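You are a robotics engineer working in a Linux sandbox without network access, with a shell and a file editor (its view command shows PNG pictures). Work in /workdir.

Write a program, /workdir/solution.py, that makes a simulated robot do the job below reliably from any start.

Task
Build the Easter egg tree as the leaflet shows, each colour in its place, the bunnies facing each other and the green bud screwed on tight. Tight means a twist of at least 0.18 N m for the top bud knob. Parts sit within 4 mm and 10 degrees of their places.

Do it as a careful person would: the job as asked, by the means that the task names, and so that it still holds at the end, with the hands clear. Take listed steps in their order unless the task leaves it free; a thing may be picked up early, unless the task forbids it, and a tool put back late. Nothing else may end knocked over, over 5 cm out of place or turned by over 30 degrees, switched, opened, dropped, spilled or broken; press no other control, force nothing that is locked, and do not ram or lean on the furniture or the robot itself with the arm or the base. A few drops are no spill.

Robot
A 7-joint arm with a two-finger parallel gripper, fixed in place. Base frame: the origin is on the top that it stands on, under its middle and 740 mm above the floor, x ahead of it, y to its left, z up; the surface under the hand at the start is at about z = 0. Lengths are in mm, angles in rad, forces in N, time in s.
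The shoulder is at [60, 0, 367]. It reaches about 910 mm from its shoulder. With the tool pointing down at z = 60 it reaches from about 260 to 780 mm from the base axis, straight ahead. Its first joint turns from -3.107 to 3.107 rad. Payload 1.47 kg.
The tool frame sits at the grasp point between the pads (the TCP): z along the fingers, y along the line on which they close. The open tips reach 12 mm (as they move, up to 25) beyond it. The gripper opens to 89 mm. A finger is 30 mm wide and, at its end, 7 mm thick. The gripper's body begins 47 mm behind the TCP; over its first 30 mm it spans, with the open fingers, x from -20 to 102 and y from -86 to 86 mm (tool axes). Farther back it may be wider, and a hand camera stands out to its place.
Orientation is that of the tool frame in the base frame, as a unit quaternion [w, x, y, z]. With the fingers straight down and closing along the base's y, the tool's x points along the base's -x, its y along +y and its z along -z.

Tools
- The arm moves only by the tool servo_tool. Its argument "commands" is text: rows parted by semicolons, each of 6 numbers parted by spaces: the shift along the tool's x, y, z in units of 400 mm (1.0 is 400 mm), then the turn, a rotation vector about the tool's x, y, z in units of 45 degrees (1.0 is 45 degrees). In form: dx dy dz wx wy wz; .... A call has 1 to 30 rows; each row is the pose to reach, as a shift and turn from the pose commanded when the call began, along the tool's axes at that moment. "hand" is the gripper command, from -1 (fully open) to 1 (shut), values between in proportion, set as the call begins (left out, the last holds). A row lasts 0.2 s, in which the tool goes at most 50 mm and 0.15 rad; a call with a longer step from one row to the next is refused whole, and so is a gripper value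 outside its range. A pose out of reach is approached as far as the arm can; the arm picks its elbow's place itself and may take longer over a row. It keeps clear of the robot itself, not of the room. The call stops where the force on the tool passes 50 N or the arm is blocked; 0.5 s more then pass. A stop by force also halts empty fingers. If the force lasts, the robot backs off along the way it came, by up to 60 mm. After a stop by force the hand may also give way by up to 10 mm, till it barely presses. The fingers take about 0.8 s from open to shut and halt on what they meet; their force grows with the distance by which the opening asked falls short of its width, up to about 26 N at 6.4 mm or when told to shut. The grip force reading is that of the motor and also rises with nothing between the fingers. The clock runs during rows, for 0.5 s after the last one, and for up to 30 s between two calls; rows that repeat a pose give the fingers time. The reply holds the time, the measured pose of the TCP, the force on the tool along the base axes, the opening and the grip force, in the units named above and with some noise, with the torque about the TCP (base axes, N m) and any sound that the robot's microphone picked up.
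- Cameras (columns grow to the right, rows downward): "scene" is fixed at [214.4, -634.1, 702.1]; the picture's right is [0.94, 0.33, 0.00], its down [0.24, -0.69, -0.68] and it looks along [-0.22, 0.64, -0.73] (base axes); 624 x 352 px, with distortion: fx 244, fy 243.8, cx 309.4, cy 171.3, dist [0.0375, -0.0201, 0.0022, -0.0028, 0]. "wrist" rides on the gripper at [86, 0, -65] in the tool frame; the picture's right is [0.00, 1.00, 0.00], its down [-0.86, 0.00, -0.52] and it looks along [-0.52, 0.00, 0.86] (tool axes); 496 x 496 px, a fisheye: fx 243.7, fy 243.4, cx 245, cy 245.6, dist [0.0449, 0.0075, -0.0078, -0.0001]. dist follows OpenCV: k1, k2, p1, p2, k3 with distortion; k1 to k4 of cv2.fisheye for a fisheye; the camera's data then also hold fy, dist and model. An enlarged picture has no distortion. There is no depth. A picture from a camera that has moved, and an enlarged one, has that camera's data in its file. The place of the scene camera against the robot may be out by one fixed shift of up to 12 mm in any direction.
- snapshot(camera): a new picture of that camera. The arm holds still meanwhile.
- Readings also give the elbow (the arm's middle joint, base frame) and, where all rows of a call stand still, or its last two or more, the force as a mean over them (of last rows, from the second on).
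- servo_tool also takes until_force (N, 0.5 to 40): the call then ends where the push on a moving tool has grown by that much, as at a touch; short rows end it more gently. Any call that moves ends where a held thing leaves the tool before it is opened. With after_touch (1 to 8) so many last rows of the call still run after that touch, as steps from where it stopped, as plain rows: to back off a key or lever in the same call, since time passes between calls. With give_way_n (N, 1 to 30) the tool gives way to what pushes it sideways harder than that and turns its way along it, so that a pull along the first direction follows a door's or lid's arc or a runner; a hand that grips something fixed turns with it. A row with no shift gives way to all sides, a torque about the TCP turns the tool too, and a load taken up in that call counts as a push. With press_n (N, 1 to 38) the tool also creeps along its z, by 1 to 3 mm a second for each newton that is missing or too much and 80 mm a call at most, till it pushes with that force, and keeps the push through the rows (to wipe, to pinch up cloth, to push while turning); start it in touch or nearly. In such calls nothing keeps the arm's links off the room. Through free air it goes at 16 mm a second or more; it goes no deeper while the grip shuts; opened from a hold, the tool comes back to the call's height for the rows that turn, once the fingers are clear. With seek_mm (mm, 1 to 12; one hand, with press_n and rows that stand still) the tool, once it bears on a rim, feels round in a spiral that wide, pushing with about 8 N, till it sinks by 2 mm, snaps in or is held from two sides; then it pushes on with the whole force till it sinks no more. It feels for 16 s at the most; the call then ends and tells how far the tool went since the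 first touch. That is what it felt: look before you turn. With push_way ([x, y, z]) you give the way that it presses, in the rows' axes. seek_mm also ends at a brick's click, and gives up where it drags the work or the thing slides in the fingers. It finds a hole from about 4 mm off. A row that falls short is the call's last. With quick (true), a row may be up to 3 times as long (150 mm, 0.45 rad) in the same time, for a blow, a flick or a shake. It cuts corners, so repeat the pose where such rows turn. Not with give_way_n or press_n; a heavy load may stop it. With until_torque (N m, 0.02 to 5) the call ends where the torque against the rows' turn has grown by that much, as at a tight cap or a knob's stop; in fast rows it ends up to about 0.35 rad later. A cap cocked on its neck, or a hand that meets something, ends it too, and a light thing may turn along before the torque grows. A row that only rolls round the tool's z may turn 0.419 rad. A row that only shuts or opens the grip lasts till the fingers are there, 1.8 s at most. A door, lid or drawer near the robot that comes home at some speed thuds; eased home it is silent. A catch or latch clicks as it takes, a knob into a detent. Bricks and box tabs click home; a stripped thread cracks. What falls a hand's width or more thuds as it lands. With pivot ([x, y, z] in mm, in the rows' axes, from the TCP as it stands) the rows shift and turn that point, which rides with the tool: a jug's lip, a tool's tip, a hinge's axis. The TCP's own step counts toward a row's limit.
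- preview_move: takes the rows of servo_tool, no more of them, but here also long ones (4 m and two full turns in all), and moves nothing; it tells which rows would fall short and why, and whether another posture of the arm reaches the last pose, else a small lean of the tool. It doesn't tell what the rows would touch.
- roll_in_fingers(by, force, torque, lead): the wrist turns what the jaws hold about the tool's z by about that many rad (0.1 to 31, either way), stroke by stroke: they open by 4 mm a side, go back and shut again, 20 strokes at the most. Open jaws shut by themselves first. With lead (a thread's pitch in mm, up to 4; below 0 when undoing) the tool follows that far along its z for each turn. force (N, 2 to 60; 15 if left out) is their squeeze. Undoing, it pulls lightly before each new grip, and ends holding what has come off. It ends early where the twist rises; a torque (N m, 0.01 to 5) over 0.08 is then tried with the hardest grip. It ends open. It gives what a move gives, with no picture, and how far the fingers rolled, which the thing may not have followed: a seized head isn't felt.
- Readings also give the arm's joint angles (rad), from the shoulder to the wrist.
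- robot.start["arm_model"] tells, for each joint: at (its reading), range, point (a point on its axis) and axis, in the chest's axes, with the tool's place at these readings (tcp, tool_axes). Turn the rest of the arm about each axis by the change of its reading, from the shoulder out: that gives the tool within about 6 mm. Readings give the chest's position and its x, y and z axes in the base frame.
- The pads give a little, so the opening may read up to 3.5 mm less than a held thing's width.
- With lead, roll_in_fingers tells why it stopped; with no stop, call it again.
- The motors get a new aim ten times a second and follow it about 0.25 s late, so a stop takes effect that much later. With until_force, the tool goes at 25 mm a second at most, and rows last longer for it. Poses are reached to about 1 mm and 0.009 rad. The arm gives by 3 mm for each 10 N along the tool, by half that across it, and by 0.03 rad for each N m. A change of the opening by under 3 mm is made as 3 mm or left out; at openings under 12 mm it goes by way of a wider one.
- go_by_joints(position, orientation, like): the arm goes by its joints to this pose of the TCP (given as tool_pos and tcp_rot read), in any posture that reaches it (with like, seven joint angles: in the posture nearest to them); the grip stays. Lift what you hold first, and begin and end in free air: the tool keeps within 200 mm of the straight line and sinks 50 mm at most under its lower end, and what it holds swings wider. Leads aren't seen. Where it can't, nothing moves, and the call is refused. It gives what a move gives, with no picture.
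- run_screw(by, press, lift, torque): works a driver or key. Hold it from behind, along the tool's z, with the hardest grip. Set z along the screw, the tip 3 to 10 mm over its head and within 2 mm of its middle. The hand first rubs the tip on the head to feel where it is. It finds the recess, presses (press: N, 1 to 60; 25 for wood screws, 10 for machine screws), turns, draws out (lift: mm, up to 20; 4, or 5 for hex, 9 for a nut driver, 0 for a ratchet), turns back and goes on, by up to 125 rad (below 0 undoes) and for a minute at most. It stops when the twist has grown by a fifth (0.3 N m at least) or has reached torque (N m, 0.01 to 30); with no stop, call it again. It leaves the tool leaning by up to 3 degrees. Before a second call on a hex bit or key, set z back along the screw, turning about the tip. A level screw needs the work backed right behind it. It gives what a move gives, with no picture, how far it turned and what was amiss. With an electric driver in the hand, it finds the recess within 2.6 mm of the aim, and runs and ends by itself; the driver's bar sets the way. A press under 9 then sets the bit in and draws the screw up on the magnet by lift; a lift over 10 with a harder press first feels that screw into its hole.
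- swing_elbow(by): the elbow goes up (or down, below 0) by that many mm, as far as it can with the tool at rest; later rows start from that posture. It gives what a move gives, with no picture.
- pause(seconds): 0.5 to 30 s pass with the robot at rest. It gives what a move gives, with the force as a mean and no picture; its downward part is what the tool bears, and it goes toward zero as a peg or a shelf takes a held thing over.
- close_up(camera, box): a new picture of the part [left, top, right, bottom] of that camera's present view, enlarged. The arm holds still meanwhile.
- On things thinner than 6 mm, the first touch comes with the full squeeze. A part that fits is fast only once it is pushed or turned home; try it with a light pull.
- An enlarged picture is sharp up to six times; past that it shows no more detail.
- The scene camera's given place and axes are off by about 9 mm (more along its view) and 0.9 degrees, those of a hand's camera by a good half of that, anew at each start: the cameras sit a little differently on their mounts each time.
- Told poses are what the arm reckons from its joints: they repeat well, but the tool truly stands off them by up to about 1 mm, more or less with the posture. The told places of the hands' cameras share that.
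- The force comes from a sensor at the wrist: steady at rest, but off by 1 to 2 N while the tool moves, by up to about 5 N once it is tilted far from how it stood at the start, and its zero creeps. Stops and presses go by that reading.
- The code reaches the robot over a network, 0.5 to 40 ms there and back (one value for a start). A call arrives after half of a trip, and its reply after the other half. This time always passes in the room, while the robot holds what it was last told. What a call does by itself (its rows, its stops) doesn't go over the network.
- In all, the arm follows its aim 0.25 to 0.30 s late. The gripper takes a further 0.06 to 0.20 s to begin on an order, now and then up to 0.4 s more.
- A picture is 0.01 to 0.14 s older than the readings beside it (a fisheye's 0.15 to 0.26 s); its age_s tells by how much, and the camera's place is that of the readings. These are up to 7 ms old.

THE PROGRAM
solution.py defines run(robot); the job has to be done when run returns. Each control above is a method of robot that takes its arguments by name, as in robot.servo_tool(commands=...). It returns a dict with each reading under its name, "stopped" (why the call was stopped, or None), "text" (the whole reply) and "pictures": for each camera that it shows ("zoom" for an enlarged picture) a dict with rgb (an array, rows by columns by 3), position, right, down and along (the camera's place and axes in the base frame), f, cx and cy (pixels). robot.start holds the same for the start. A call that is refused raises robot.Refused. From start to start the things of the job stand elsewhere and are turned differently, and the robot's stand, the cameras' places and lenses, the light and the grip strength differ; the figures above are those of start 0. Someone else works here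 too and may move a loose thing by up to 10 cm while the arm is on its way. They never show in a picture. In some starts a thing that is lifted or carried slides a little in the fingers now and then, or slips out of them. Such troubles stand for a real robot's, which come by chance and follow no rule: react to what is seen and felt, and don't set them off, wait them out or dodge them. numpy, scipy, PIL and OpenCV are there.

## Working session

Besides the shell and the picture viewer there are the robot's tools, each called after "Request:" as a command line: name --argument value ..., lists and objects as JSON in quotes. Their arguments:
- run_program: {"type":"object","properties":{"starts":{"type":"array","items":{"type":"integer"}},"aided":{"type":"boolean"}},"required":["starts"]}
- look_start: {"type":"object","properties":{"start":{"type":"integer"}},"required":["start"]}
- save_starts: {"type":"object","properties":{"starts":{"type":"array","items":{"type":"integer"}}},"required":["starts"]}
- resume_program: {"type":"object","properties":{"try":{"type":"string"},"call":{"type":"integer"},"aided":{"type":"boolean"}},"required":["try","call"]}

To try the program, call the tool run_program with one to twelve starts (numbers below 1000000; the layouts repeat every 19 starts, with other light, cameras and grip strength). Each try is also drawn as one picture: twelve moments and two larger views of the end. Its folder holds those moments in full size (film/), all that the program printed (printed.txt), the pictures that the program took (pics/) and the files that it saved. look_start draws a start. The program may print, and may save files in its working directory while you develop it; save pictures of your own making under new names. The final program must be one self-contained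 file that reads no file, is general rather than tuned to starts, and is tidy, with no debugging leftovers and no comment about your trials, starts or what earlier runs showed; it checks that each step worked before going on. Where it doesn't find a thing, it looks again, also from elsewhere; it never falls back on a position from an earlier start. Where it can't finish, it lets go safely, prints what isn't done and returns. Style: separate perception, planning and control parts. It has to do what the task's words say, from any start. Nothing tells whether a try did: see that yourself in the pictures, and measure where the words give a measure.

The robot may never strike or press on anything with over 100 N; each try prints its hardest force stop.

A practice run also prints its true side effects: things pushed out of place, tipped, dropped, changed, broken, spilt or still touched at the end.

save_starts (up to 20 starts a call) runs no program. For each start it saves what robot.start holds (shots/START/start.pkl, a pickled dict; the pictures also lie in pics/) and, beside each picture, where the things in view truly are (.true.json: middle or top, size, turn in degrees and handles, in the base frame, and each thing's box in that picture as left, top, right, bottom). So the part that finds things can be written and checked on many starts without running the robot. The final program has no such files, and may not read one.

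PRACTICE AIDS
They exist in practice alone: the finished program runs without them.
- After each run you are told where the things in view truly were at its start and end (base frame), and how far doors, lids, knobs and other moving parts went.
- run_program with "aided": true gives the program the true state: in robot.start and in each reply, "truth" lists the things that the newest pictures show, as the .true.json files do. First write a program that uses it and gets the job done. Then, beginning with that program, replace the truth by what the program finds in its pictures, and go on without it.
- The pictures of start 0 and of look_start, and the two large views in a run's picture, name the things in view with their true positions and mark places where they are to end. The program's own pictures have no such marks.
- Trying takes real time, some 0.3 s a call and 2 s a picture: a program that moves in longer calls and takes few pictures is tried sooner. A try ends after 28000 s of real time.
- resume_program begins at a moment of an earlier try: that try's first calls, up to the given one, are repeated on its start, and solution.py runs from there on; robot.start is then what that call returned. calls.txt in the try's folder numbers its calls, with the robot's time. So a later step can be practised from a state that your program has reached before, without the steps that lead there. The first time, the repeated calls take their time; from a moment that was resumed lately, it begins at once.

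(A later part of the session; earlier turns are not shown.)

```bash
cd /workdir && wc -l src/* && cat src/a_geometry.py src/b_kit.py
```

```text
  154 src/a_geometry.py
  187 src/b_kit.py
  689 src/c_perception.py
  409 src/d_planning.py
  183 src/e_control.py
  325 src/f_job.py
 1947 total
"""Builds the Easter egg tree with one arm and the camera on its hand.

Sections: geometry, the kit, perception, planning, control, and the job itself.
Lengths are in mm and angles in degrees unless a name says otherwise; poses are 4 x 4 matrices.
"""
import contextlib
import functools
import itertools
from dataclasses import dataclass, field

import cv2
import numpy as np
from scipy.spatial.transform import Rotation

# ======================================================================================
# Geometry
# ======================================================================================

inv = np.linalg.inv
norm = np.linalg.norm


def pose(position=(0, 0, 0), rotation=None):
    matrix = np.eye(4)
    matrix[:3, 3] = position
    if rotation is not None:
        matrix[:3, :3] = rotation
    return matrix


def shift(x=0.0, y=0.0, z=0.0):
    return pose((x, y, z))


def turn(axis, angle):
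    i, j = {"x": (1, 2), "y": (2, 0), "z": (0, 1)}[axis]
    matrix = np.eye(4)
    matrix[i, i] = matrix[j, j] = np.cos(np.radians(angle))
    matrix[j, i] = np.sin(np.radians(angle))
    matrix[i, j] = -matrix[j, i]
    return matrix


def from_vector(v):
    """The pose for a shift and a rotation vector (rad)."""
    return pose(v[:3], Rotation.from_rotvec(v[3:]).as_matrix())


def to_vector(matrix):
    return np.r_[matrix[:3, 3], Rotation.from_matrix(matrix[:3, :3]).as_rotvec()]


def apply(matrix, points):
    return np.asarray(points, float) @ matrix[:3, :3].T + matrix[:3, 3]


def unit(v):
    return v / (norm(v, axis=-1, keepdims=True) + 1e-12)


def wrap(angle):
    return (angle + 180) % 360 - 180


def heading(v):
    return np.degrees(np.arctan2(v[1], v[0]))


def angle_between(a, b):
    return np.degrees(np.arccos(np.clip(unit(a) @ unit(b), -1, 1)))


def circle(radius, centre=(0, 0), n=32):
    a = np.arange(n) * 2 * np.pi / n
    return np.c_[np.cos(a), np.sin(a)] * radius + centre


def rectangle(length, width, centre=(0, 0), corner=0.0):
    signs = np.array([[1, 1], [-1, 1], [-1, -1], [1, -1]])
    corners = signs * [length / 2 - corner, width / 2 - corner] + centre
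    if not corner:
        return corners
    arcs = (np.arange(4)[:, None] + np.linspace(0, 1, 7)) * np.pi / 2
    return (corners[:, None] + corner * np.dstack([np.cos(arcs), np.sin(arcs)])).reshape(-1, 2)


def ellipse(x, y, a, b, angle=0.0):
    return circle(1, n=28) * [a, b] @ turn("z", angle)[:2, :2].T + [x, y]


class Solid:
    """A convex piece of one colour, lofted through rings of equally many points; true to within tolerance."""

    def __init__(self, rings, colour=None, tolerance=0.12):
        rings = np.asarray(rings, float)
        count, n, _ = rings.shape
        self.colour, self.tolerance = colour, tolerance
        self.points = points = rings.reshape(-1, 3)
        self.centre = points.mean(0)
        self.radius = norm(points - self.centre, axis=1).max()
        ring, i = np.mgrid[:count, :n]
        this, after, before = ring * n + i, ring * n + (i + 1) % n, ring * n + (i - 1) % n
        sides = np.cross(points[after[1:]] - points[this[:-1]], points[this[1:]] - points[after[:-1]])
        cap = np.cross(rings[0], np.roll(rings[0], 1, 0)).sum(0)
        normals = unit(np.r_[sides.reshape(-1, 3), [cap, cap]])
        anchors = np.r_[points[this[:-1].ravel()], rings[[0, -1], 0]]
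        self.normals = normals * np.sign(((anchors - self.centre) * normals).sum(1))[:, None]
        self.offsets = (self.normals * anchors).sum(1)
        bottom, top = (count - 1) * n, (count - 1) * n + 1
        below, above = np.where(ring == 0, bottom, this - n), np.where(ring == count - 1, top, this)
        self.edges = np.r_[np.c_[this.ravel(), after.ravel()], np.c_[this[:-1].ravel(), this[1:].ravel()]]
        self.faces = np.r_[np.c_[below.ravel(), above.ravel()], np.c_[this[:-1].ravel(), before[:-1].ravel()]]

    def outline(self, eye):
        """The ends of the edges that bound the solid as it is seen from eye."""
        front = (self.normals @ eye > self.offsets)[self.faces]
        return self.points[self.edges[front[:, 0] != front[:, 1]]]

    def hides(self, eye, points, margin):
        """Which of the points lie in or behind the solid, grown by margin."""
        rays, to_centre = points - eye, self.centre - eye
        along = np.clip(rays @ to_centre / (rays * rays).sum(1), 0, 1)
        near = norm(along[:, None] * rays - to_centre, axis=1) < self.radius + 2 * margin
        if near.any():
            rate = rays[near] @ self.normals.T + 1e-9
            crossing = (self.offsets + margin - self.normals @ eye) / rate
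            near[near] = np.where(rate < 0, crossing, 0).max(1) < np.where(rate > 0, crossing, 1).min(1).clip(max=1)
        return near


class Rim:
    """The edge of an opening that is darker than the face round it; it faces +z, or -z with side -1."""

    colour, tolerance = None, 0.12

    def __init__(self, polygon, z, side=1):
        self.points = np.c_[polygon, np.full(len(polygon), z)]
        self.centre, self.side = self.points.mean(0), side

    def outline(self, eye):
        seen = self.side * unit(eye - self.centre)[2] > 0.15
        return np.stack([self.points, np.roll(self.points, 1, 0)], 1)[: len(self.points) * seen]


def prism(polygon, low, high, colour=None, bevel=0.0, frame=np.eye(4), tolerance=0.12):
    """A polygon drawn out along the z of frame, with bevelled edges if asked for."""
    middle, half = (polygon.max(0) + polygon.min(0)) / 2, np.ptp(polygon, axis=0) / 2
    levels = [(low, bevel), (low + bevel, 0), (high - bevel, 0), (high, bevel)] if bevel else [(low, 0), (high, 0)]
    rings = [np.c_[middle + (polygon - middle) * (1 - inset / half), np.full(len(polygon), z)] for z, inset in levels]
    return Solid(apply(frame, rings), colour, tolerance)


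def lathe(profile, colour=None, centre=(0, 0), n=32, tolerance=0.12):
    return Solid([np.c_[circle(r, centre, n), np.full(n, z)] for r, z in profile], colour, tolerance)


# ======================================================================================
# The kit, the leaflet's plan and the shape of the robot
# ======================================================================================

UPRIGHT = np.eye(4)
SIDEWAYS = turn("x", 90)  # draws a polygon in x and z out along y

STAND_TOP, POST_TOP, STUD_TOP = 22.0, 180.0, 194.0
POST = (0.0, 20.0)
SLOT_X, RECESS_X, FRONT_ROW_Y = 90.0, 43.0, -34.0
SOCKET_DEPTH = 8.0
BRANCH_THICKNESS, PEG_TOP = 12.0, 23.0
THREAD_LEAD, THREAD_LENGTH = 1.25, 8.0
PLACE_TOLERANCE, ANGLE_TOLERANCE, TIGHT_TORQUE = 4.0, 10.0, 0.18


@dataclass(eq=False)
class Block:
    """An upright box with rounded corners, in its own frame: what the planner keeps clear of."""

    frame: np.ndarray
    half: np.ndarray
    corner: float = 0.0


def block(length, width, low, high, centre=(0, 0), corner=0.0):
    return Block(shift(*centre, (low + high) / 2), np.array([length, width, high - low]) / 2, corner)


def column(radius, low, high, centre=(0, 0)):
    return block(2 * radius, 2 * radius, low, high, centre, radius)


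@dataclass(eq=False)
class Kind:
    """A kind of thing. Its frame has the origin under its middle, and z up as it stands."""

    name: str
    colour: str
    solids: list
    blocks: list = field(default_factory=list)
    rims: list = field(default_factory=list)
    period: float = 0.0  # the turn about z after which it is the same again; 0 if it is round
    lying: list = field(default_factory=list)  # the turns that lay it down in its other ways of resting

    def __post_init__(self):
        self.points = np.vstack([solid.points for solid in self.solids])
        self.centre = (self.points.max(0) + self.points.min(0)) / 2
        self.radius = norm(self.points - self.centre, axis=1).max()

    def resting(self, attitude):
        """The pose in which it rests in that attitude on z = 0, with its middle over the origin."""
        x, y, _ = apply(attitude, self.centre)
        return shift(-x, -y, -apply(attitude, self.points)[:, 2].min()) @ attitude


def egg_kind(colour):
    t = np.linspace(np.arccos(1 - 3.65 / 22.63), np.pi - 0.08, 18)
    z = -np.cos(t)
    profile = np.c_[16.1 * np.sin(t) * (1 - 0.14 * z - 0.02 * z * z), (z + 1) * 22.63 - 3.65]
    return Kind(colour + " egg", colour, [lathe(profile, colour)],
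                [column(16.2, 0, 31), column(11, 31, 41.5)], lying=[turn("y", 90)])


def sleeve_kind(name, height):
    wall = lathe([(12.5, 0), (14, 1.5), (14, height - 1.5), (12.5, height)], "brown")
    bore = [Rim(circle(9), height - 1.5), Rim(circle(9), 1.5, -1)]
    return Kind(name, "brown", [wall], [column(14, 0, height)], bore, lying=[turn("y", 90)])


def branch_kind(name, length, pegs):
    places = [(side * x, 0) for x in pegs for side in (-1, 1)]
    peg = [(3, BRANCH_THICKNESS), (3, PEG_TOP - 1.2), (2, PEG_TOP)]
    solids = [prism(rectangle(length, 28, corner=12), 0, BRANCH_THICKNESS, "white", bevel=0.6)]
    solids += [lathe(peg, "timber", place, 12) for place in places]
    blocks = [block(length, 28, 0, BRANCH_THICKNESS, corner=12)] + [column(3, 0, PEG_TOP, place) for place in places]
    return Kind(name, "white", solids, blocks, [Rim(rectangle(12.6, 12.6), BRANCH_THICKNESS)], period=180)


def bunny_kind(colour):
    pieces = [(rectangle(30, 14, (0, 7)), 7), (ellipse(-1.7, 25.7, 19.1, 16.4), 7), (ellipse(12.4, 42.5, 12.5, 9.4), 7),
              (ellipse(-20.25, 19.9, 5.4, 5.4), 4.75), (ellipse(3.25, 60.5, 3.8, 13.1, 20), 4.75),
              (ellipse(11.1, 62.7, 3.3, 12.6, -1), 4.75)]
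    solids = [prism(polygon, -half, half, colour, 1.1, SIDEWAYS, 0.25) for polygon, half in pieces]
    blocks = [block(30, 14, 0, 14), block(51, 14, 12, 52), block(20, 10, 52, 76, (4.5, 0))]
    return Kind(colour + " bunny", colour, solids, blocks, period=360, lying=[turn("x", 90), turn("x", -90)])


EGGS = {colour: egg_kind(colour) for colour in ("blue", "pink", "yellow", "purple")}
SHORT_SLEEVE, LONG_SLEEVE = sleeve_kind("short sleeve", 22), sleeve_kind("long sleeve", 50)
LONG_BRANCH = branch_kind("long branch", 250, (60, 108))
MEDIUM_BRANCH = branch_kind("medium branch", 176, (70,))
SHORT_BRANCH = branch_kind("short branch", 144, (56,))
BRANCHES = (LONG_BRANCH, MEDIUM_BRANCH, SHORT_BRANCH)
WHITE_BUNNY, BROWN_BUNNY = bunny_kind("white"), bunny_kind("brown")
TULIP = Kind(
    "tulip", "clay",
    [lathe([(11.9, 0), (12.73, 0.86), (13.66, 21.3)], "clay"), lathe([(16.1, 21.3), (16.1, 26)], "clay"),
     lathe([(2, 26), (2, 43)], None, n=8),
     lathe([(2.5, 43), (8.1, 47), (9.1, 53), (6.6, 61)], "red", n=12, tolerance=1)],
    [column(14, 0, 22), column(16, 22, 27), column(9, 27, 61)], lying=[turn("y", 81.5), turn("y", 103)])
BUD = Kind(
    "bud", "leaf",
    [lathe([(13, 0), (14, 1), (14, 16)], "leaf"),
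     lathe([(14, 16), (15.6, 22), (15.6, 32), (11, 41.4), (1.5, 52.2)], "leaf")],
    [column(15.6, 0, 40), column(10, 40, 52)], [Rim(circle(4), 0.5, -1)], lying=[turn("y", 88)])
STAND = Kind(
    "stand", "green",
    [prism(rectangle(259.6, 119.6, corner=20), 2, STAND_TOP, "green", bevel=0.3),
     prism(rectangle(12, 12, POST, 0.9), STAND_TOP, POST_TOP, "timber"),
     lathe([(4, POST_TOP), (4, STUD_TOP - 1), (3, STUD_TOP)], "white", POST, 16)],
    [block(260, 120, 0, STAND_TOP, corner=20), block(12, 12, 0, POST_TOP, POST), column(4, 0, STUD_TOP, POST)],
    [Rim(polygon, STAND_TOP) for side in (-1, 1) for polygon in
     (rectangle(32, 16.1, (side * SLOT_X, FRONT_ROW_Y)), circle(14.05, (side * RECESS_X, FRONT_ROW_Y)))],
    period=360)


LEAFLET_FACE = shift(0, -103, 0) @ turn("x", -26.4)
LEAFLET = Kind(
    "leaflet", "white",
    [prism(rectangle(420, 2), 0, 297, "white", frame=LEAFLET_FACE), prism(rectangle(420, 190, (0, -8)), 0, 2, "white")],
    [Block(LEAFLET_FACE @ shift(0, 50, 148), np.array([215, 55, 154])), block(430, 120, 0, 272, (0, 80))], period=360)

FIRST_AXIS, POLE = np.array([60.0, 0.0, 0.0]), (-110.0, 170.0)
ROBOT_BASE = Kind(
    "robot base", "dark",
    [prism(rectangle(277, 348, (0.5, 44)), 72, 100), lathe([(80, 0), (80, 72)], None, FIRST_AXIS[:2], 16),
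     lathe([(66, 100), (52, 420)], None, FIRST_AXIS[:2], 16), lathe([(45, 100), (30, 420)], None, POLE, 12)],
    [block(275, 346, 72, 100, (0.5, 44)), column(78, 0, 72, FIRST_AXIS[:2]), column(64, 100, 112, FIRST_AXIS[:2]),
     column(48, 100, 420, FIRST_AXIS[:2]), column(40, 100, 900, POLE)])

CAMERA_MOUNT = pose((86.3, 0, -64.5), np.array([[0, 1, 0], [-0.8559, 0, -0.5172], [-0.5172, 0, 0.8559]]).T)
WIDEST_GAP = 88.8


def fingertip(gap):
    """How far the fingertips reach beyond the tool's origin."""
    return np.sqrt(55**2 - (gap / 2 - 9) ** 2) - 29.7


def fingers_kind(gap):
    """The fingers as the camera sees them; the links and the housing, without colour, only hide things."""
    tip, solids = fingertip(gap), []
    for side in (-1, 1):
        inner, frame = gap / 2, turn("x", -90) if side > 0 else turn("z", 180) @ turn("x", -90)
        solids += [prism(rectangle(29.2, 37.3, (0, 19.6 - tip), 2.6), inner, inner + 2, "dark", frame=frame),
                   prism(rectangle(32.2, 40, (0, 20 - tip), 3.7), inner + 2, inner + 6.95, "dark", frame=frame),
                   prism(rectangle(34, 26, (0, 33 - tip)), inner + 2, inner + 14, frame=frame),
                   prism(rectangle(44, 50, (0, 60 - tip)), inner - 2, inner + 50, frame=frame)]
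    solids.append(prism(rectangle(56, 130, (4, 0)), -70, -44))
    return Kind("fingers", "dark", solids)


@dataclass(eq=False)
class Step:
    """One part of the leaflet: its place in the stand's frame, how far it slides in, and the step that it rests on."""

    kind: Kind
    seat: np.ndarray
    depth: float
    support: "Step" = None

    @property
    def on_post(self):
        return np.allclose(self.seat[:2, 3], POST)


def leaflet_steps():
    steps = [Step(TULIP, shift(side * RECESS_X, FRONT_ROW_Y, STAND_TOP - SOCKET_DEPTH), SOCKET_DEPTH) for side in (-1, 1)]
    steps += [Step(kind, shift(side * SLOT_X, FRONT_ROW_Y, STAND_TOP - SOCKET_DEPTH) @ turn("z", 90 + 90 * side), SOCKET_DEPTH)
              for kind, side in ((WHITE_BUNNY, -1), (BROWN_BUNNY, 1))]
    height = STAND_TOP
    tiers = [(SHORT_SLEEVE, LONG_BRANCH, 0, {"pink": 60, "blue": 108}),
             (LONG_SLEEVE, MEDIUM_BRANCH, 90, {"yellow": 70}), (LONG_SLEEVE, SHORT_BRANCH, 0, {"purple": 56})]
    for sleeve, kind, angle, eggs in tiers:
        steps.append(Step(sleeve, shift(*POST, height), STUD_TOP - height))
        height += np.ptp(sleeve.points[:, 2])
        branch = Step(kind, shift(*POST, height) @ turn("z", angle), STUD_TOP - height)
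        steps.append(branch)
        height += BRANCH_THICKNESS
        if kind is SHORT_BRANCH:
            steps.append(Step(BUD, shift(*POST, height), STUD_TOP - height))
        steps += [Step(EGGS[colour], branch.seat @ shift(side * x, 0, BRANCH_THICKNESS), PEG_TOP - BRANCH_THICKNESS, branch)
                  for colour, x in eggs.items() for side in (-1, 1)]
    return steps
```

```bash
cd /workdir && cat src/d_planning.py
```

```text
# ======================================================================================
# Planning
# ======================================================================================

# ---- The arm ------------------------------------------------------------------------------------

UP = np.array([0.0, 0.0, 1.0])
DOWN = pose(rotation=np.diag([1.0, -1.0, -1.0]))
SHOULDER = np.array([60.0, 0.0, 367.0])
UPPER_ARM, FOREARM, WRIST_TO_TOOL = np.array([[52.5, 0, 293], [-77.5, 0, 342.5], [-76, 0, 247]])
JOINT_LIMITS = np.array([[-3.05, -2.02, -3.05, -0.05, -3.05, -1.65, -3.05], [3.05, 2.05, 3.05, 3.15, 3.05, 3.1, 3.05]])


def from_polar(polar):
    """The tool's pose for (azimuth, radius, height, spin, tilt, roll) about the arm's first axis.

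    With no spin the camera is on the far side of the hand; with a tilt above 0 it is raised.
    """
    azimuth, radius, height, spin, tilt, roll = polar
    return (pose(FIRST_AXIS) @ turn("z", azimuth) @ shift(radius, 0, height)
            @ turn("z", spin) @ DOWN @ turn("y", tilt) @ turn("x", roll))


def to_polar(tool):
    offset = tool[:3, 3] - FIRST_AXIS
    azimuth = heading(offset)
    spin, tilt, roll = Rotation.from_matrix((DOWN @ turn("z", -azimuth) @ tool)[:3, :3]).as_euler("ZYX", degrees=True)
    return np.array([azimuth, norm(offset[:2]), offset[2], -spin, tilt, roll])


def polar_line(start, end, step, angle_step):
    """Poses evenly spaced from one polar place to another, without the first."""
    probe = [from_polar(polar) for polar in np.linspace(start, end, 7)]
    moves = np.array([to_vector(inv(a) @ b) for a, b in zip(probe, probe[1:])])
    count = 6 * max(norm(moves[:, :3], axis=1).max() / step, np.degrees(norm(moves[:, 3:], axis=1).max()) / angle_step)
    return [from_polar(polar) for polar in np.linspace(start, end, int(count) + 2)[1:]]


def joint_turns(axis, angles):
    return Rotation.from_rotvec(np.multiply.outer(angles, np.eye(3)[axis])).as_matrix()


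def postures(tool):
    """Joint angles (rad) that put the tool there, for a range of angles of the last joint."""
    last = np.linspace(-3, 3, 61)
    wrist = tool[:3, :3] @ np.diag([-1.0, -1.0, 1.0]) @ joint_turns(2, -last)
    reach = tool[:3, 3] - wrist @ WRIST_TO_TOOL - SHOULDER
    line, upper, fore = unit(reach), norm(UPPER_ARM), norm(FOREARM)
    bend = ((reach * reach).sum(1) - upper**2 - fore**2) / (2 * upper * fore)
    elbow = np.arccos(bend.clip(-1, 1)) + np.arctan2(*UPPER_ARM[::2]) - np.arctan2(*FOREARM[::2])
    span = UPPER_ARM + joint_turns(1, elbow) @ FOREARM
    lean = np.arctan2(span[:, 0], span[:, 2])
    along = (line * wrist[:, :, 1]).sum(1)
    across = wrist[:, :, 1] - along[:, None] * line
    swivel = -along / np.tan(elbow - lean) / (norm(across, axis=1) + 1e-9)
    found = []
    for side in (1, -1):
        out = (swivel[:, None] * unit(across)
               + side * np.sqrt((1 - swivel**2).clip(0))[:, None] * np.cross(line, unit(across)))
        arm = np.stack([out, np.cross(line, out), line], -1) @ joint_turns(1, -lean)
        rest = (arm @ joint_turns(1, elbow)).transpose(0, 2, 1) @ wrist
        for sign in (1, -1):
            joints = np.c_[np.arctan2(sign * arm[:, 1, 2], sign * arm[:, 0, 2]), sign * np.arccos(arm[:, 2, 2].clip(-1, 1)),
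                           np.arctan2(sign * arm[:, 2, 1], -sign * arm[:, 2, 0]), elbow,
                           np.arctan2(-rest[:, 0, 1], rest[:, 1, 1]), np.arctan2(-rest[:, 2, 0], rest[:, 2, 2]), last]
            found.append(joints[(abs(bend) < 1) & (abs(swivel) < 1)])
    joints = np.vstack(found)
    return joints[((joints > JOINT_LIMITS[0]) & (joints < JOINT_LIMITS[1])).all(1)]


def swivel(joints):
    """How far the elbow is swung out of the upright plane, as the joints show it."""
    return np.degrees(np.hypot(joints[..., 2], joints[..., 4] / 2))


def likely_posture(tool):
    """The posture with the elbow most nearly up, or None if the tool's pose is out of reach."""
    joints = postures(tool)
    joints = joints[abs(wrap(np.degrees(joints[:, 0]) - heading(tool[:3, 3] - FIRST_AXIS))) < 110]
    return joints[swivel(joints).argmin()] if len(joints) else None


def link_balls(joints):
    """Balls (x, y, z, radius) along the forearm and the wrist."""
    turns = list(itertools.accumulate((joint_turns(2 - i % 2, angle) for i, angle in enumerate(joints)), np.matmul))
    elbow = SHOULDER + turns[2] @ UPPER_ARM
    wrist = elbow + turns[3] @ FOREARM
    flange = wrist + turns[5] @ (WRIST_TO_TOOL * [1, 0, 0])
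    balls = np.r_[np.linspace([*elbow, 85], [*wrist, 65], 7), np.linspace([*wrist, 65], [*flange, 55], 3)]
    if abs(joints[5]) < 0.35:  # a nearly straight wrist may swing round to any side of the tool
        balls = np.r_[balls, moved_balls(pose(flange, turns[5]), np.c_[circle(76, n=8), np.full((8, 2), [0, 60])])]
    return balls


# ---- Keeping clear ------------------------------------------------------------------------------


def box_balls(low, high, spacing, radius=0.0):
    """Balls spread over the faces of a box."""
    axes = [np.linspace(a, b, int(np.ceil(abs(b - a) / spacing)) + 1) for a, b in zip(low, high)]
    points = np.stack(np.meshgrid(*axes), -1).reshape(-1, 3)
    points = points[(np.isclose(points, low) | np.isclose(points, high)).any(1)]
    return np.c_[points, np.full(len(points), radius)]


HOUSING_BALLS = np.vstack([
    box_balls((-19, -50, -49), (25, 50, -77), 13, 2), box_balls((-34, -48, -81), (34, 48, -145), 17, 4),
    box_balls((-52, -30, -84), (-36, 30, -114), 15, 3), np.linspace((90, 0, -78, 24), (38, 0, -125, 16), 5),
    np.linspace((0, 0, -165, 46), (0, 0, -250, 46), 4)])


@functools.lru_cache(maxsize=None)
def finger_balls(gap):
    inner, tip = gap / 2, fingertip(gap)
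    knuckle = min(inner + 47, 84)
    bends = [(inner + 12, tip - 30), (inner + 22, tip - 38), (knuckle, tip - 62), (knuckle - 5, tip - 90)]
    link = np.vstack([np.linspace(a, b, 4) for a, b in zip(bends, bends[1:])])
    balls = np.vstack([box_balls((-13.5, inner + 2, tip - 2), (13.5, inner + 5, tip - 44), 6, 2),
                       box_balls((-14, inner + 11, tip - 22), (14, inner + 11, tip - 44), 9, 2),
                       [(x, y, z, 3) for x in (-16, 0, 16) for y, z in link]])
    return np.r_[balls, balls * [1, -1, 1, 1]]


def part_balls(kind):
    balls = []
    for piece in kind.blocks:
        radius = min(piece.half.min(), 8)
        local = box_balls(radius - piece.half, piece.half - radius, 12, radius)
        balls.append(np.c_[apply(piece.frame, local[:, :3]), local[:, 3]])
    return np.vstack(balls)


def moved_balls(frame, balls):
    return np.c_[apply(frame, balls[:, :3]), balls[:, 3]]


class Obstacles:
    """Distances from balls to some things, and to the walls and furniture that stand round the table."""

    FAR, OPEN_RADIUS = 60.0, 420.0

    def __init__(self, things, table=None):
        blocks = [(thing.pose @ piece.frame, piece) for thing in things for piece in thing.kind.blocks]
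        self.table = table
        self.centres = np.array([frame[:3, 3] for frame, _ in blocks])
        self.axes = np.array([frame[:3, :3] for frame, _ in blocks])
        self.halves = np.array([piece.half for _, piece in blocks])
        self.corners = np.array([piece.corner for _, piece in blocks])
        self.extents = np.einsum("bij,bj->bi", abs(self.axes), self.halves)

    def distances(self, balls):
        points, radii = balls[:, :3], balls[:, 3]
        low, high = (points - radii[:, None]).min(0) - self.FAR, (points + radii[:, None]).max(0) + self.FAR
        near = ((self.centres + self.extents > low) & (self.centres - self.extents < high)).all(1)
        nearest = np.full(len(balls), np.inf)
        if near.any():
            corners = self.corners[near, None]
            out = abs((points - self.centres[near, None]) @ self.axes[near]) - self.halves[near, None]
            x, y, z = out[..., 0] + corners, out[..., 1] + corners, out[..., 2]
            side = np.hypot(x.clip(0), y.clip(0)) + np.maximum(x, y).clip(max=0) - corners
            nearest = (np.hypot(side.clip(0), z.clip(0)) + np.maximum(side, z).clip(max=0)).min(0)
        if self.table:
            within = self.OPEN_RADIUS - norm(points[:, :2] - FIRST_AXIS[:2], axis=1)
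            nearest = np.minimum(nearest, np.maximum(self.table.margin(points) - 15, within))
        return np.minimum(nearest - radii, self.FAR)


class Space:
    """The room that the hand and the arm have among the things on the table."""

    def __init__(self, things, table):
        self.room, self.base = Obstacles(things, table), Obstacles([Thing(ROBOT_BASE, UPRIGHT)])

    def clearance(self, tool, gap, load=None, joints=None):
        """The least distance of the hand, its load (balls in the tool's frame) and the arm from anything."""
        fingers, housing = moved_balls(tool, finger_balls(round(gap))), moved_balls(tool, HOUSING_BALLS)
        hand = np.r_[fingers, housing]
        gaps = [self.room.distances(hand).min(), self.base.distances(hand).min() - 5,
                (housing[:, 2] - housing[:, 3]).min(), (fingers[:, 2] - fingers[:, 3]).min() + 12]
        if load is not None:
            load = moved_balls(tool, load)
            gaps += [self.room.distances(load).min(), self.base.distances(load).min()]
        if joints is not None:
            links = link_balls(joints)
            whole_arm = np.r_[np.linspace(SHOULDER, links[0, :3], 6), links[:, :3]]
            gaps += [self.room.distances(links).min(), (links[:, 2] - links[:, 3]).min(),
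                     norm(whole_arm[:, :2] - POLE, axis=1).min() - 110]
        return min(gaps)

    def effort(self, tools, gap, least=2.0):
        """A cost for working at these poses of the tool, from tightness and awkward reach; None if it can't be."""
        spin = abs(to_polar(tools[0])[3])
        if spin > 166:
            return None
        tightest, strain = Obstacles.FAR, 0.0
        for i, tool in enumerate(tools):
            joints = None
            if i in (0, len(tools) - 1):
                joints = likely_posture(tool) if self.clearance(tool, gap) >= least else None
                if joints is None or swivel(joints) > 75:
                    return None
                bend = joints[5] * np.cos(joints[4])
                strain = max(strain, (swivel(joints) / 28) ** 2 + max(0, 0.9 - joints[3]) * 4 + np.clip(0.25 - bend, 0, 0.3) * 6)
            tightest = min(tightest, self.clearance(tool, gap, joints=joints))
            if tightest < least:
                return None
        return strain + (spin / 115) ** 4 + max(0, 11 - tightest) ** 2 / 10

    def free_spots(self, kind, near):
        """Roomy places on the table, within easy reach, where a part of that kind can be put down."""
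        spots = np.array([from_polar((azimuth, radius, 0, 0, 0, 0))[:3, 3]
                          for azimuth in range(-110, 111, 5) for radius in range(280, 600, 30)])
        balls = np.c_[spots + [0, 0, 12], np.full(len(spots), kind.radius + 20)]
        room = np.minimum(self.room.distances(balls), self.room.table.margin(spots) - kind.radius - 60)
        chosen = []
        for i in np.argsort(norm(spots - near, axis=1) / 25 + abs(norm(spots - FIRST_AXIS, axis=1) - 400) / 25 - room):
            if room[i] > 0 and all(norm(spots[i] - other) > 70 for other in chosen) and len(chosen) < 4:
                chosen.append(spots[i])
        return chosen


# ---- Routes -------------------------------------------------------------------------------------


def routes(space, start, goal, gap, load=None):
    """Collision-free lists of polar places from start to goal, the low and direct ones first."""
    ends = [from_polar(start), from_polar(goal)]
    end_room = [min(space.clearance(tool, gap, load) - 1.5, 5) for tool in ends]

    @functools.cache
    def leg_is_clear(a, b):
        for tool in polar_line(np.array(a), np.array(b), 18, 5):
            needed = min([20] + [room + 0.15 * norm(tool[:2, 3] - end[:2, 3]) for room, end in zip(end_room, ends)])
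            joints = likely_posture(tool)
            if joints is None or space.clearance(tool, gap, load, joints) < needed:
                return False
        return True

    def clear(places):
        return all(leg_is_clear(tuple(a), tuple(b)) for a, b in itertools.pairwise(places))

    def raised(polar, height, radii=(0, 1e3)):
        return np.r_[polar[0], np.clip(polar[1], *radii), max(polar[2], height), polar[3:]]

    def climb(end, height, radii):
        """A free way from one end up to the crossing, if need be with a first step aside."""
        tool = from_polar(end)
        for way in [0 * UP, -70 * tool[:3, 2], *np.c_[circle(60, n=8), np.full(8, 10)]]:
            via = to_polar(pose(way) @ tool)
            via[3] = end[3] + wrap(via[3] - end[3])
            for lift in (1e3, 40):
                places = [end, via, raised(via, min(height, via[2] + lift)), raised(via, height, radii)]
                if clear(places):
                    return places
        return None

    if clear([start, goal]):
        yield [goal]
    for height, radii in itertools.product((110, 170, 240, 300, 360, 420), ((240, 650), (330, 450), (340, 350), (430, 450))):
        if clear([raised(start, height, radii), raised(goal, height, radii)]):
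            up, down = climb(start, height, radii), climb(goal, height, radii)
            if up and down and clear([up[-1], down[-1]]):
                yield [b for a, b in itertools.pairwise(up + down[::-1]) if abs(b - a).max() > 0.01]


def viewpoint(target, distance, spin, tilt):
    """The pose of the tool from which the camera looks straight at the target."""
    tool = from_polar((heading(target - FIRST_AXIS), 0, 0, spin, tilt, 0))
    tool[:3, 3] = target - tool[:3, :3] @ apply(CAMERA_MOUNT, (0, 0, distance))
    return tool


# ---- Grasps -------------------------------------------------------------------------------------

HOVER = 65.0  # how far from a part the hand stops to look at it


@dataclass(eq=False)
class Hold:
    """A place to hold a part: its middle, the turn of the closing line from y, and how low fingers may come."""

    point: tuple
    width: float
    floor: float
    turn: float = 0.0
    cost: float = 0.0
    pad_x: float = 0.0


def holds(kind):
    if kind in EGGS.values():
        return [Hold((0, 0, 16.5), 32.2, 2.5)]
    if kind is TULIP:
        return [Hold((0, 0, 23.7), 32, SOCKET_DEPTH + 2.5)]
    if kind is BUD:
        return [Hold((0, 0, 27), 31.2, 3)]
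    if kind is SHORT_SLEEVE:
        return [Hold((0, 0, 15), 28, 2)]
    if kind is LONG_SLEEVE:
        return [Hold((0, 0, 30), 28, 3), Hold((0, 0, 38), 28, 3, cost=0.4, pad_x=-6)]
    if kind in (WHITE_BUNNY, BROWN_BUNNY):
        return [Hold((3, 0, 36), 14, SOCKET_DEPTH + 3), Hold((4.7, 0, 66), 19.7, 53, turn=90, cost=6)]
    length = np.ptp(kind.points[:, 0])
    return [Hold((x, 0, 7.5), 28, 1.8, cost=abs(x) / 40) for x in (0, 25, 40, 55, 70, 85) if x < length / 2 - 20]


def pad_point(hold, rooms):
    """Where on the pad the hold goes: well inside it, with the fingers off the ground. rooms: (tilt, height) pairs."""
    tip = fingertip(hold.width)
    options = sorted(itertools.product((0, -3, 3, -6, 6, -9, 9, -11, 11), (12, 10, 8, 6.5, 5, 4)),
                     key=lambda option: (option[0] - hold.pad_x) ** 2 / 2 + (12 - option[1]) ** 2)
    for x, depth in options:
        slopes = [(np.sin(np.radians(tilt)), np.cos(np.radians(tilt)), room) for tilt, room in rooms]
        if all((depth - 2) * cos + 13.5 * abs(sin) + x * sin + 2 <= room for sin, cos, room in slopes):
            return x, tip - depth
    return None


@dataclass(eq=False)
class Transfer:
    """A way to move a part: the tool's pose in the part's frame, the poses of the part, and the way in and out."""

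    cost: float
    part: Thing
    hold: Hold
    grasp: np.ndarray
    start: np.ndarray
    goal: np.ndarray
    way_out: np.ndarray
    opening: float


def same_poses(kind, frame):
    """The poses in which a part of that kind looks the same; a round part that lies keeps its y level."""
    period = kind.period or (15 if frame[2, 2] > 0.9 else 360)
    return [frame @ turn("z", angle) for angle in np.arange(0, 360, period)]


def waiting_poses(kind, spot, seat=None):
    """Upright poses on a spot; with a seat, those that are turned to the arm about as the seat is."""
    if not kind.period:
        return same_poses(kind, pose(spot))
    if seat is None:
        return [pose(spot) @ turn("z", angle) for angle in range(0, 360, 20)]
    angle = heading(seat[:2, 0]) - heading(seat[:3, 3] - FIRST_AXIS) + heading(spot - FIRST_AXIS)
    return [frame for play in (0, -25, 25) for frame in same_poses(kind, pose(spot) @ turn("z", angle + play))]


def resting_places(space, held, near, gap):
    """Poses on the table in which the held part can be put down as it is held, the best first."""
    kind, found = held.kind, []
    for spot, attitude in itertools.product(space.free_spots(kind, near), [UPRIGHT, *kind.lying]):
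        rest = kind.resting(attitude)
        if attitude is not UPRIGHT and not kind.period:
            rest = rest @ turn("z", 90 - heading(inv(held.pose)[:2, 1]))
        for angle in range(0, 360, 30):
            goal = pose(spot) @ turn("z", angle) @ rest
            tool = goal @ inv(held.pose)
            effort = space.effort([tool, shift(0, 0, 50) @ tool], gap + 10) if tool[2, 2] < -0.15 else None
            if effort is not None and moved_balls(tool, finger_balls(round(gap)))[:, 2].min() > 2:
                found.append((effort + 20 * (attitude is not UPRIGHT), goal))
    return [goal for _, goal in sorted(found, key=lambda option: option[0])[:4]]


def transfers(space, part, goals, rise, straight=False):
    """All ways to take a part and lower it by rise onto one of the goals, the best first.

    With straight, the tool's axis has to be the part's axis.
    """
    kind, itself, found = part.kind, Obstacles([part]), []
    tilts = [0] if straight else range(-45, 76, 10) if not part.upright else (-45, -40, -35, -25, -12, 0, 12, 25, 38, 50, 62)
    flips = (0,) if part.upright and not kind.period else (0, 180)
    for hold, flip, tilt in itertools.product(holds(kind), flips, tilts):
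        aim = shift(*hold.point) @ turn("z", hold.turn + flip) @ DOWN @ turn("y", tilt)
        starts = [start for start in same_poses(kind, part.pose) if abs((start @ aim)[2, 1]) < 0.2]
        if not starts:
            continue
        first = starts[0] @ aim
        first_tilt = np.degrees(np.arctan2(first[2, 0], -first[2, 2]))
        ground = apply(part.pose, kind.points)[:, 2].min()
        pad = pad_point(hold, [(tilt, hold.point[2] - hold.floor), (first_tilt, first[2, 3] - ground - 1.8)])
        if pad is None or not -50 < first_tilt < 80:
            continue
        grasp = aim @ shift(-pad[0], 0, -pad[1])
        if itself.distances(moved_balls(starts[0] @ grasp, HOUSING_BALLS)).min() < 3:
            continue
        heights = np.linspace(0, rise, int(rise / 20) + 2)
        places = [(space.effort([shift(0, 0, h) @ goal @ grasp for h in heights], hold.width + 8), goal) for goal in goals]
        places = sorted((place for place in places if place[0] is not None), key=lambda place: place[0])
        picks = sorted(ways_in(space, starts, grasp, hold.width), key=lambda pick: pick[0]) if places else []
        own = hold.cost + (tilt / 35) ** 2 + (fingertip(hold.width) - pad[1] < 6) * 0.5
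        found += [Transfer(own + pick[0] + place[0], part, hold, grasp, pick[1], place[1], *pick[2:])
                  for pick in picks[:3] for place in places[:3]]
    return sorted(found, key=lambda transfer: transfer.cost)


def ways_in(space, starts, grasp, width):
    """For each pose of the part that can be taken: (cost, that pose, the way out, the fingers' opening)."""
    for start in starts:
        tool = start @ grasp
        overhung = space.base.distances(np.array([[*start[:2, 3], 86, 0]]))[0] < 45
        for extra, cost in ((13, 0), (7, 1.5)):
            way = unit(UP - tool[:3, 2] * (4 if overhung else 0.5))
            effort = space.effort([pose(way * d) @ tool for d in (0, 15, 35, HOVER)], width + extra)
            if effort is not None:
                yield effort + cost, start, way, width + extra
                break
```

```bash
cd /workdir && cat src/e_control.py
```

```text
# ======================================================================================
# Control
# ======================================================================================


class Trouble(Exception):
    """A move or a check went otherwise than planned."""


class Arm:
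    """Moves the hand and takes its pictures. tool is the hand's pose, in the frame that the pictures are told in."""

    ROWS_A_CALL = 20

    def __init__(self, robot):
        self.robot, self.camera = robot, Camera()
        self.offset, self.held, self.grip_gap = np.zeros(3), None, 0.0
        self.read(robot.start)
        self.lens = self.wide_view().picture

    def read(self, reply):
        w, x, y, z = reply["tcp_rot"]
        self.told = np.array(reply["tool_pos"], float)
        self.tool = pose(self.told + self.offset, Rotation.from_quat([x, y, z, w]).as_matrix())
        self.joints = np.array(reply["joint angles"], float)
        self.gap, self.force, self.torque = reply["finger_gap"], np.array(reply["contact_force"]), np.array(reply["ft_torque"])
        return reply

    @property
    def polar(self):
        polar, winding = to_polar(self.tool), np.degrees(self.joints[6] + self.joints[4] * np.cos(self.joints[5]))
        polar[3] = wrap(polar[3] + winding) - winding
        return polar

    @property
    def load(self):
        return moved_balls(self.held.pose, part_balls(self.held.kind)) if self.held else None

    # ---- Pictures -------------------------------------------------------------------------------

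    def note_view(self, picture):
        view = View(self.camera, picture, self.gap, self.held)
        self.tool, self.offset = view.tool, view.tool[:3, 3] - self.told
        return view

    def wide_view(self):
        return self.note_view(self.robot.snapshot(camera="wrist")["pictures"]["wrist"])

    def enlarged_view(self, centre, half):
        size = np.array(self.lens["rgb"].shape[1::-1])
        centre = np.clip(centre, half + 1, size - half - 1)
        box = [int(value) for value in np.r_[centre - half, centre + half]]
        return self.note_view(self.robot.close_up(camera="wrist", box=box)["pictures"]["zoom"])

    def view_of(self, points, margin=6):
        """An enlarged view that takes in these points of the base frame."""
        local = apply(inv(self.tool @ self.camera.mount), points)
        pixels = project(self.lens, np.vstack([local + sign * margin * axis for sign in (-1, 1) for axis in np.eye(3)[:2]]))
        return self.enlarged_view((pixels.min(0) + pixels.max(0)) / 2, np.clip(np.ptp(pixels, axis=0).max() / 2, 42, 120))

    # ---- Moves ----------------------------------------------------------------------------------

    @staticmethod
    def rows(moves):
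        units = np.r_[[400] * 3, [np.pi / 4] * 3]
        return ";".join(" ".join(f"{value:.6f}" for value in to_vector(move) / units) for move in moves)

    def command(self, name, **arguments):
        """Calls one of the robot's moving controls; returns why it was stopped, if it was."""
        try:
            return self.read(getattr(self.robot, name)(**arguments))["stopped"]
        except self.robot.Refused as refusal:
            raise Trouble(f"a move was refused: {refusal}") from refusal

    def servo(self, moves, **options):
        """Runs moves that are given in the tool's frame."""
        return self.command("servo_tool", commands=self.rows(moves), **options)

    def follow(self, tools, **options):
        """Goes through poses in free air and comes to rest at the last."""
        for first in range(0, len(tools), self.ROWS_A_CALL):
            part = tools[first:first + self.ROWS_A_CALL]
            stopped = self.servo([inv(self.tool) @ tool for tool in part + part[-1:] * 2], **options)
            if stopped:
                raise Trouble(f"a move was stopped: {stopped}")
            if norm(self.tool[:3, 3] - part[-1][:3, 3]) > 6:
                raise Trouble("a move fell short")

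    def line_to(self, tool, step=12.0, **options):
        change = to_vector(inv(self.tool) @ tool)
        count = int(max(norm(change[:3]) / step, norm(change[3:]) / 0.06)) + 1
        self.follow([self.tool @ from_vector(change * (i + 1) / count) for i in range(count)], **options)

    def settle_at(self, tool):
        """Goes the short way to a pose. The arm ignores tiny steps, so each correction is a small hop."""
        self.line_to(tool, 6)
        for _ in range(3):
            miss = to_vector(inv(tool) @ self.tool)
            if norm(self.tool[:2, 3] - tool[:2, 3]) > 0.25 or np.degrees(norm(miss[3:])) > 0.3:
                self.follow([shift(0, 0, 2.5) @ tool, tool])

    def can_follow(self, places, then=()):
        """Whether the arm can go through these polar places and then through those poses."""
        tools = [tool for a, b in itertools.pairwise([self.polar, *places]) for tool in polar_line(a, b, 160, 40)]
        try:
            reply = self.robot.preview_move(commands=self.rows([inv(self.tool) @ tool for tool in [*tools, *then]]))
        except self.robot.Refused:
            return False
        return "would fall short" not in reply

    def try_sweep(self, places, then=()):
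        """Goes through polar places if they, and after them the poses of then, are in reach; returns whether it did."""
        possible = self.can_follow(places, then)
        if possible:
            self.follow([tool for a, b in itertools.pairwise([self.polar, *places]) for tool in polar_line(a, b, 32, 7)])
        return possible

    def take_route(self, space, goal, then=()):
        """Goes to a polar place on a free route; returns whether it did."""
        options = routes(space, self.polar, goal, self.gap, self.load)
        return any(self.try_sweep(places, then) for places in itertools.islice(options, 6))

    def unwind(self, space):
        """Rises into free air and takes up a plain posture there."""
        azimuth, radius, _, spin, tilt, roll = self.polar
        radius = np.clip(radius, 345, 400)
        if not any(self.take_route(space, np.array([azimuth, radius, height, spin, tilt, roll])) for height in (380, 330, 290)):
            raise Trouble("there is no way up")
        hub = from_polar((azimuth, radius, 380, np.clip(spin, -120, 120), 0, 0))
        if abs(self.joints - likely_posture(hub)).max() > 1.3:
            x, y, z, w = Rotation.from_matrix(hub[:3, :3]).as_quat()
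            self.command("go_by_joints", position=hub[:3, 3].tolist(), orientation=[w, x, y, z],
                         like=likely_posture(hub).tolist())

    def try_travel(self, space, tool, then=()):
        """Goes to a pose on a free route, if need be unwinding the wrist on the way; returns whether it did."""
        if abs(self.joints[4]) < 2.3 and self.take_route(space, to_polar(tool), then):
            return True
        self.unwind(space)
        return self.take_route(space, to_polar(tool), then)

    def travel(self, space, tool, then=()):
        if not self.try_travel(space, tool, then):
            raise Trouble("there is no free route")

    def feel(self, way, steps, force, **options):
        """Goes along a way of the base frame in these steps till something resists; returns whether it did."""
        along = self.tool[:3, :3].T @ way
        for first in range(0, len(steps), 28):
            distances = np.cumsum(steps[first:first + 28])
            if self.servo([pose(along * distance) for distance in distances], until_force=force, **options):
                return True
        return False

    def twist(self):
        """Grips hard, turns on a little about the tool's axis and opens again; returns the torque that held against it."""
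        gap, readings = self.gap, []
        for _ in range(3):
            self.servo([UPRIGHT] * 2)
            readings.append(self.torque @ self.tool[:3, 2])
        self.set_gap(0)
        for _ in range(8):
            self.servo([turn("z", 1.5)])
            readings.append(self.torque @ self.tool[:3, 2])
        self.set_gap(gap)
        return np.mean(readings[:3]) - np.mean(readings[-5:])

    @contextlib.contextmanager
    def way_back(self):
        """If what follows goes wrong, the hand comes straight back to where it is now."""
        tool, gap = self.tool, self.gap
        try:
            yield
        except Trouble:
            if not self.held:
                self.set_gap(max(gap, self.gap))
            self.line_to(tool, 5)
            raise

    def set_gap(self, gap):
        self.servo([UPRIGHT] * 3, hand=float(np.clip(1 - 2 * gap / WIDEST_GAP, -1, 1)))
```

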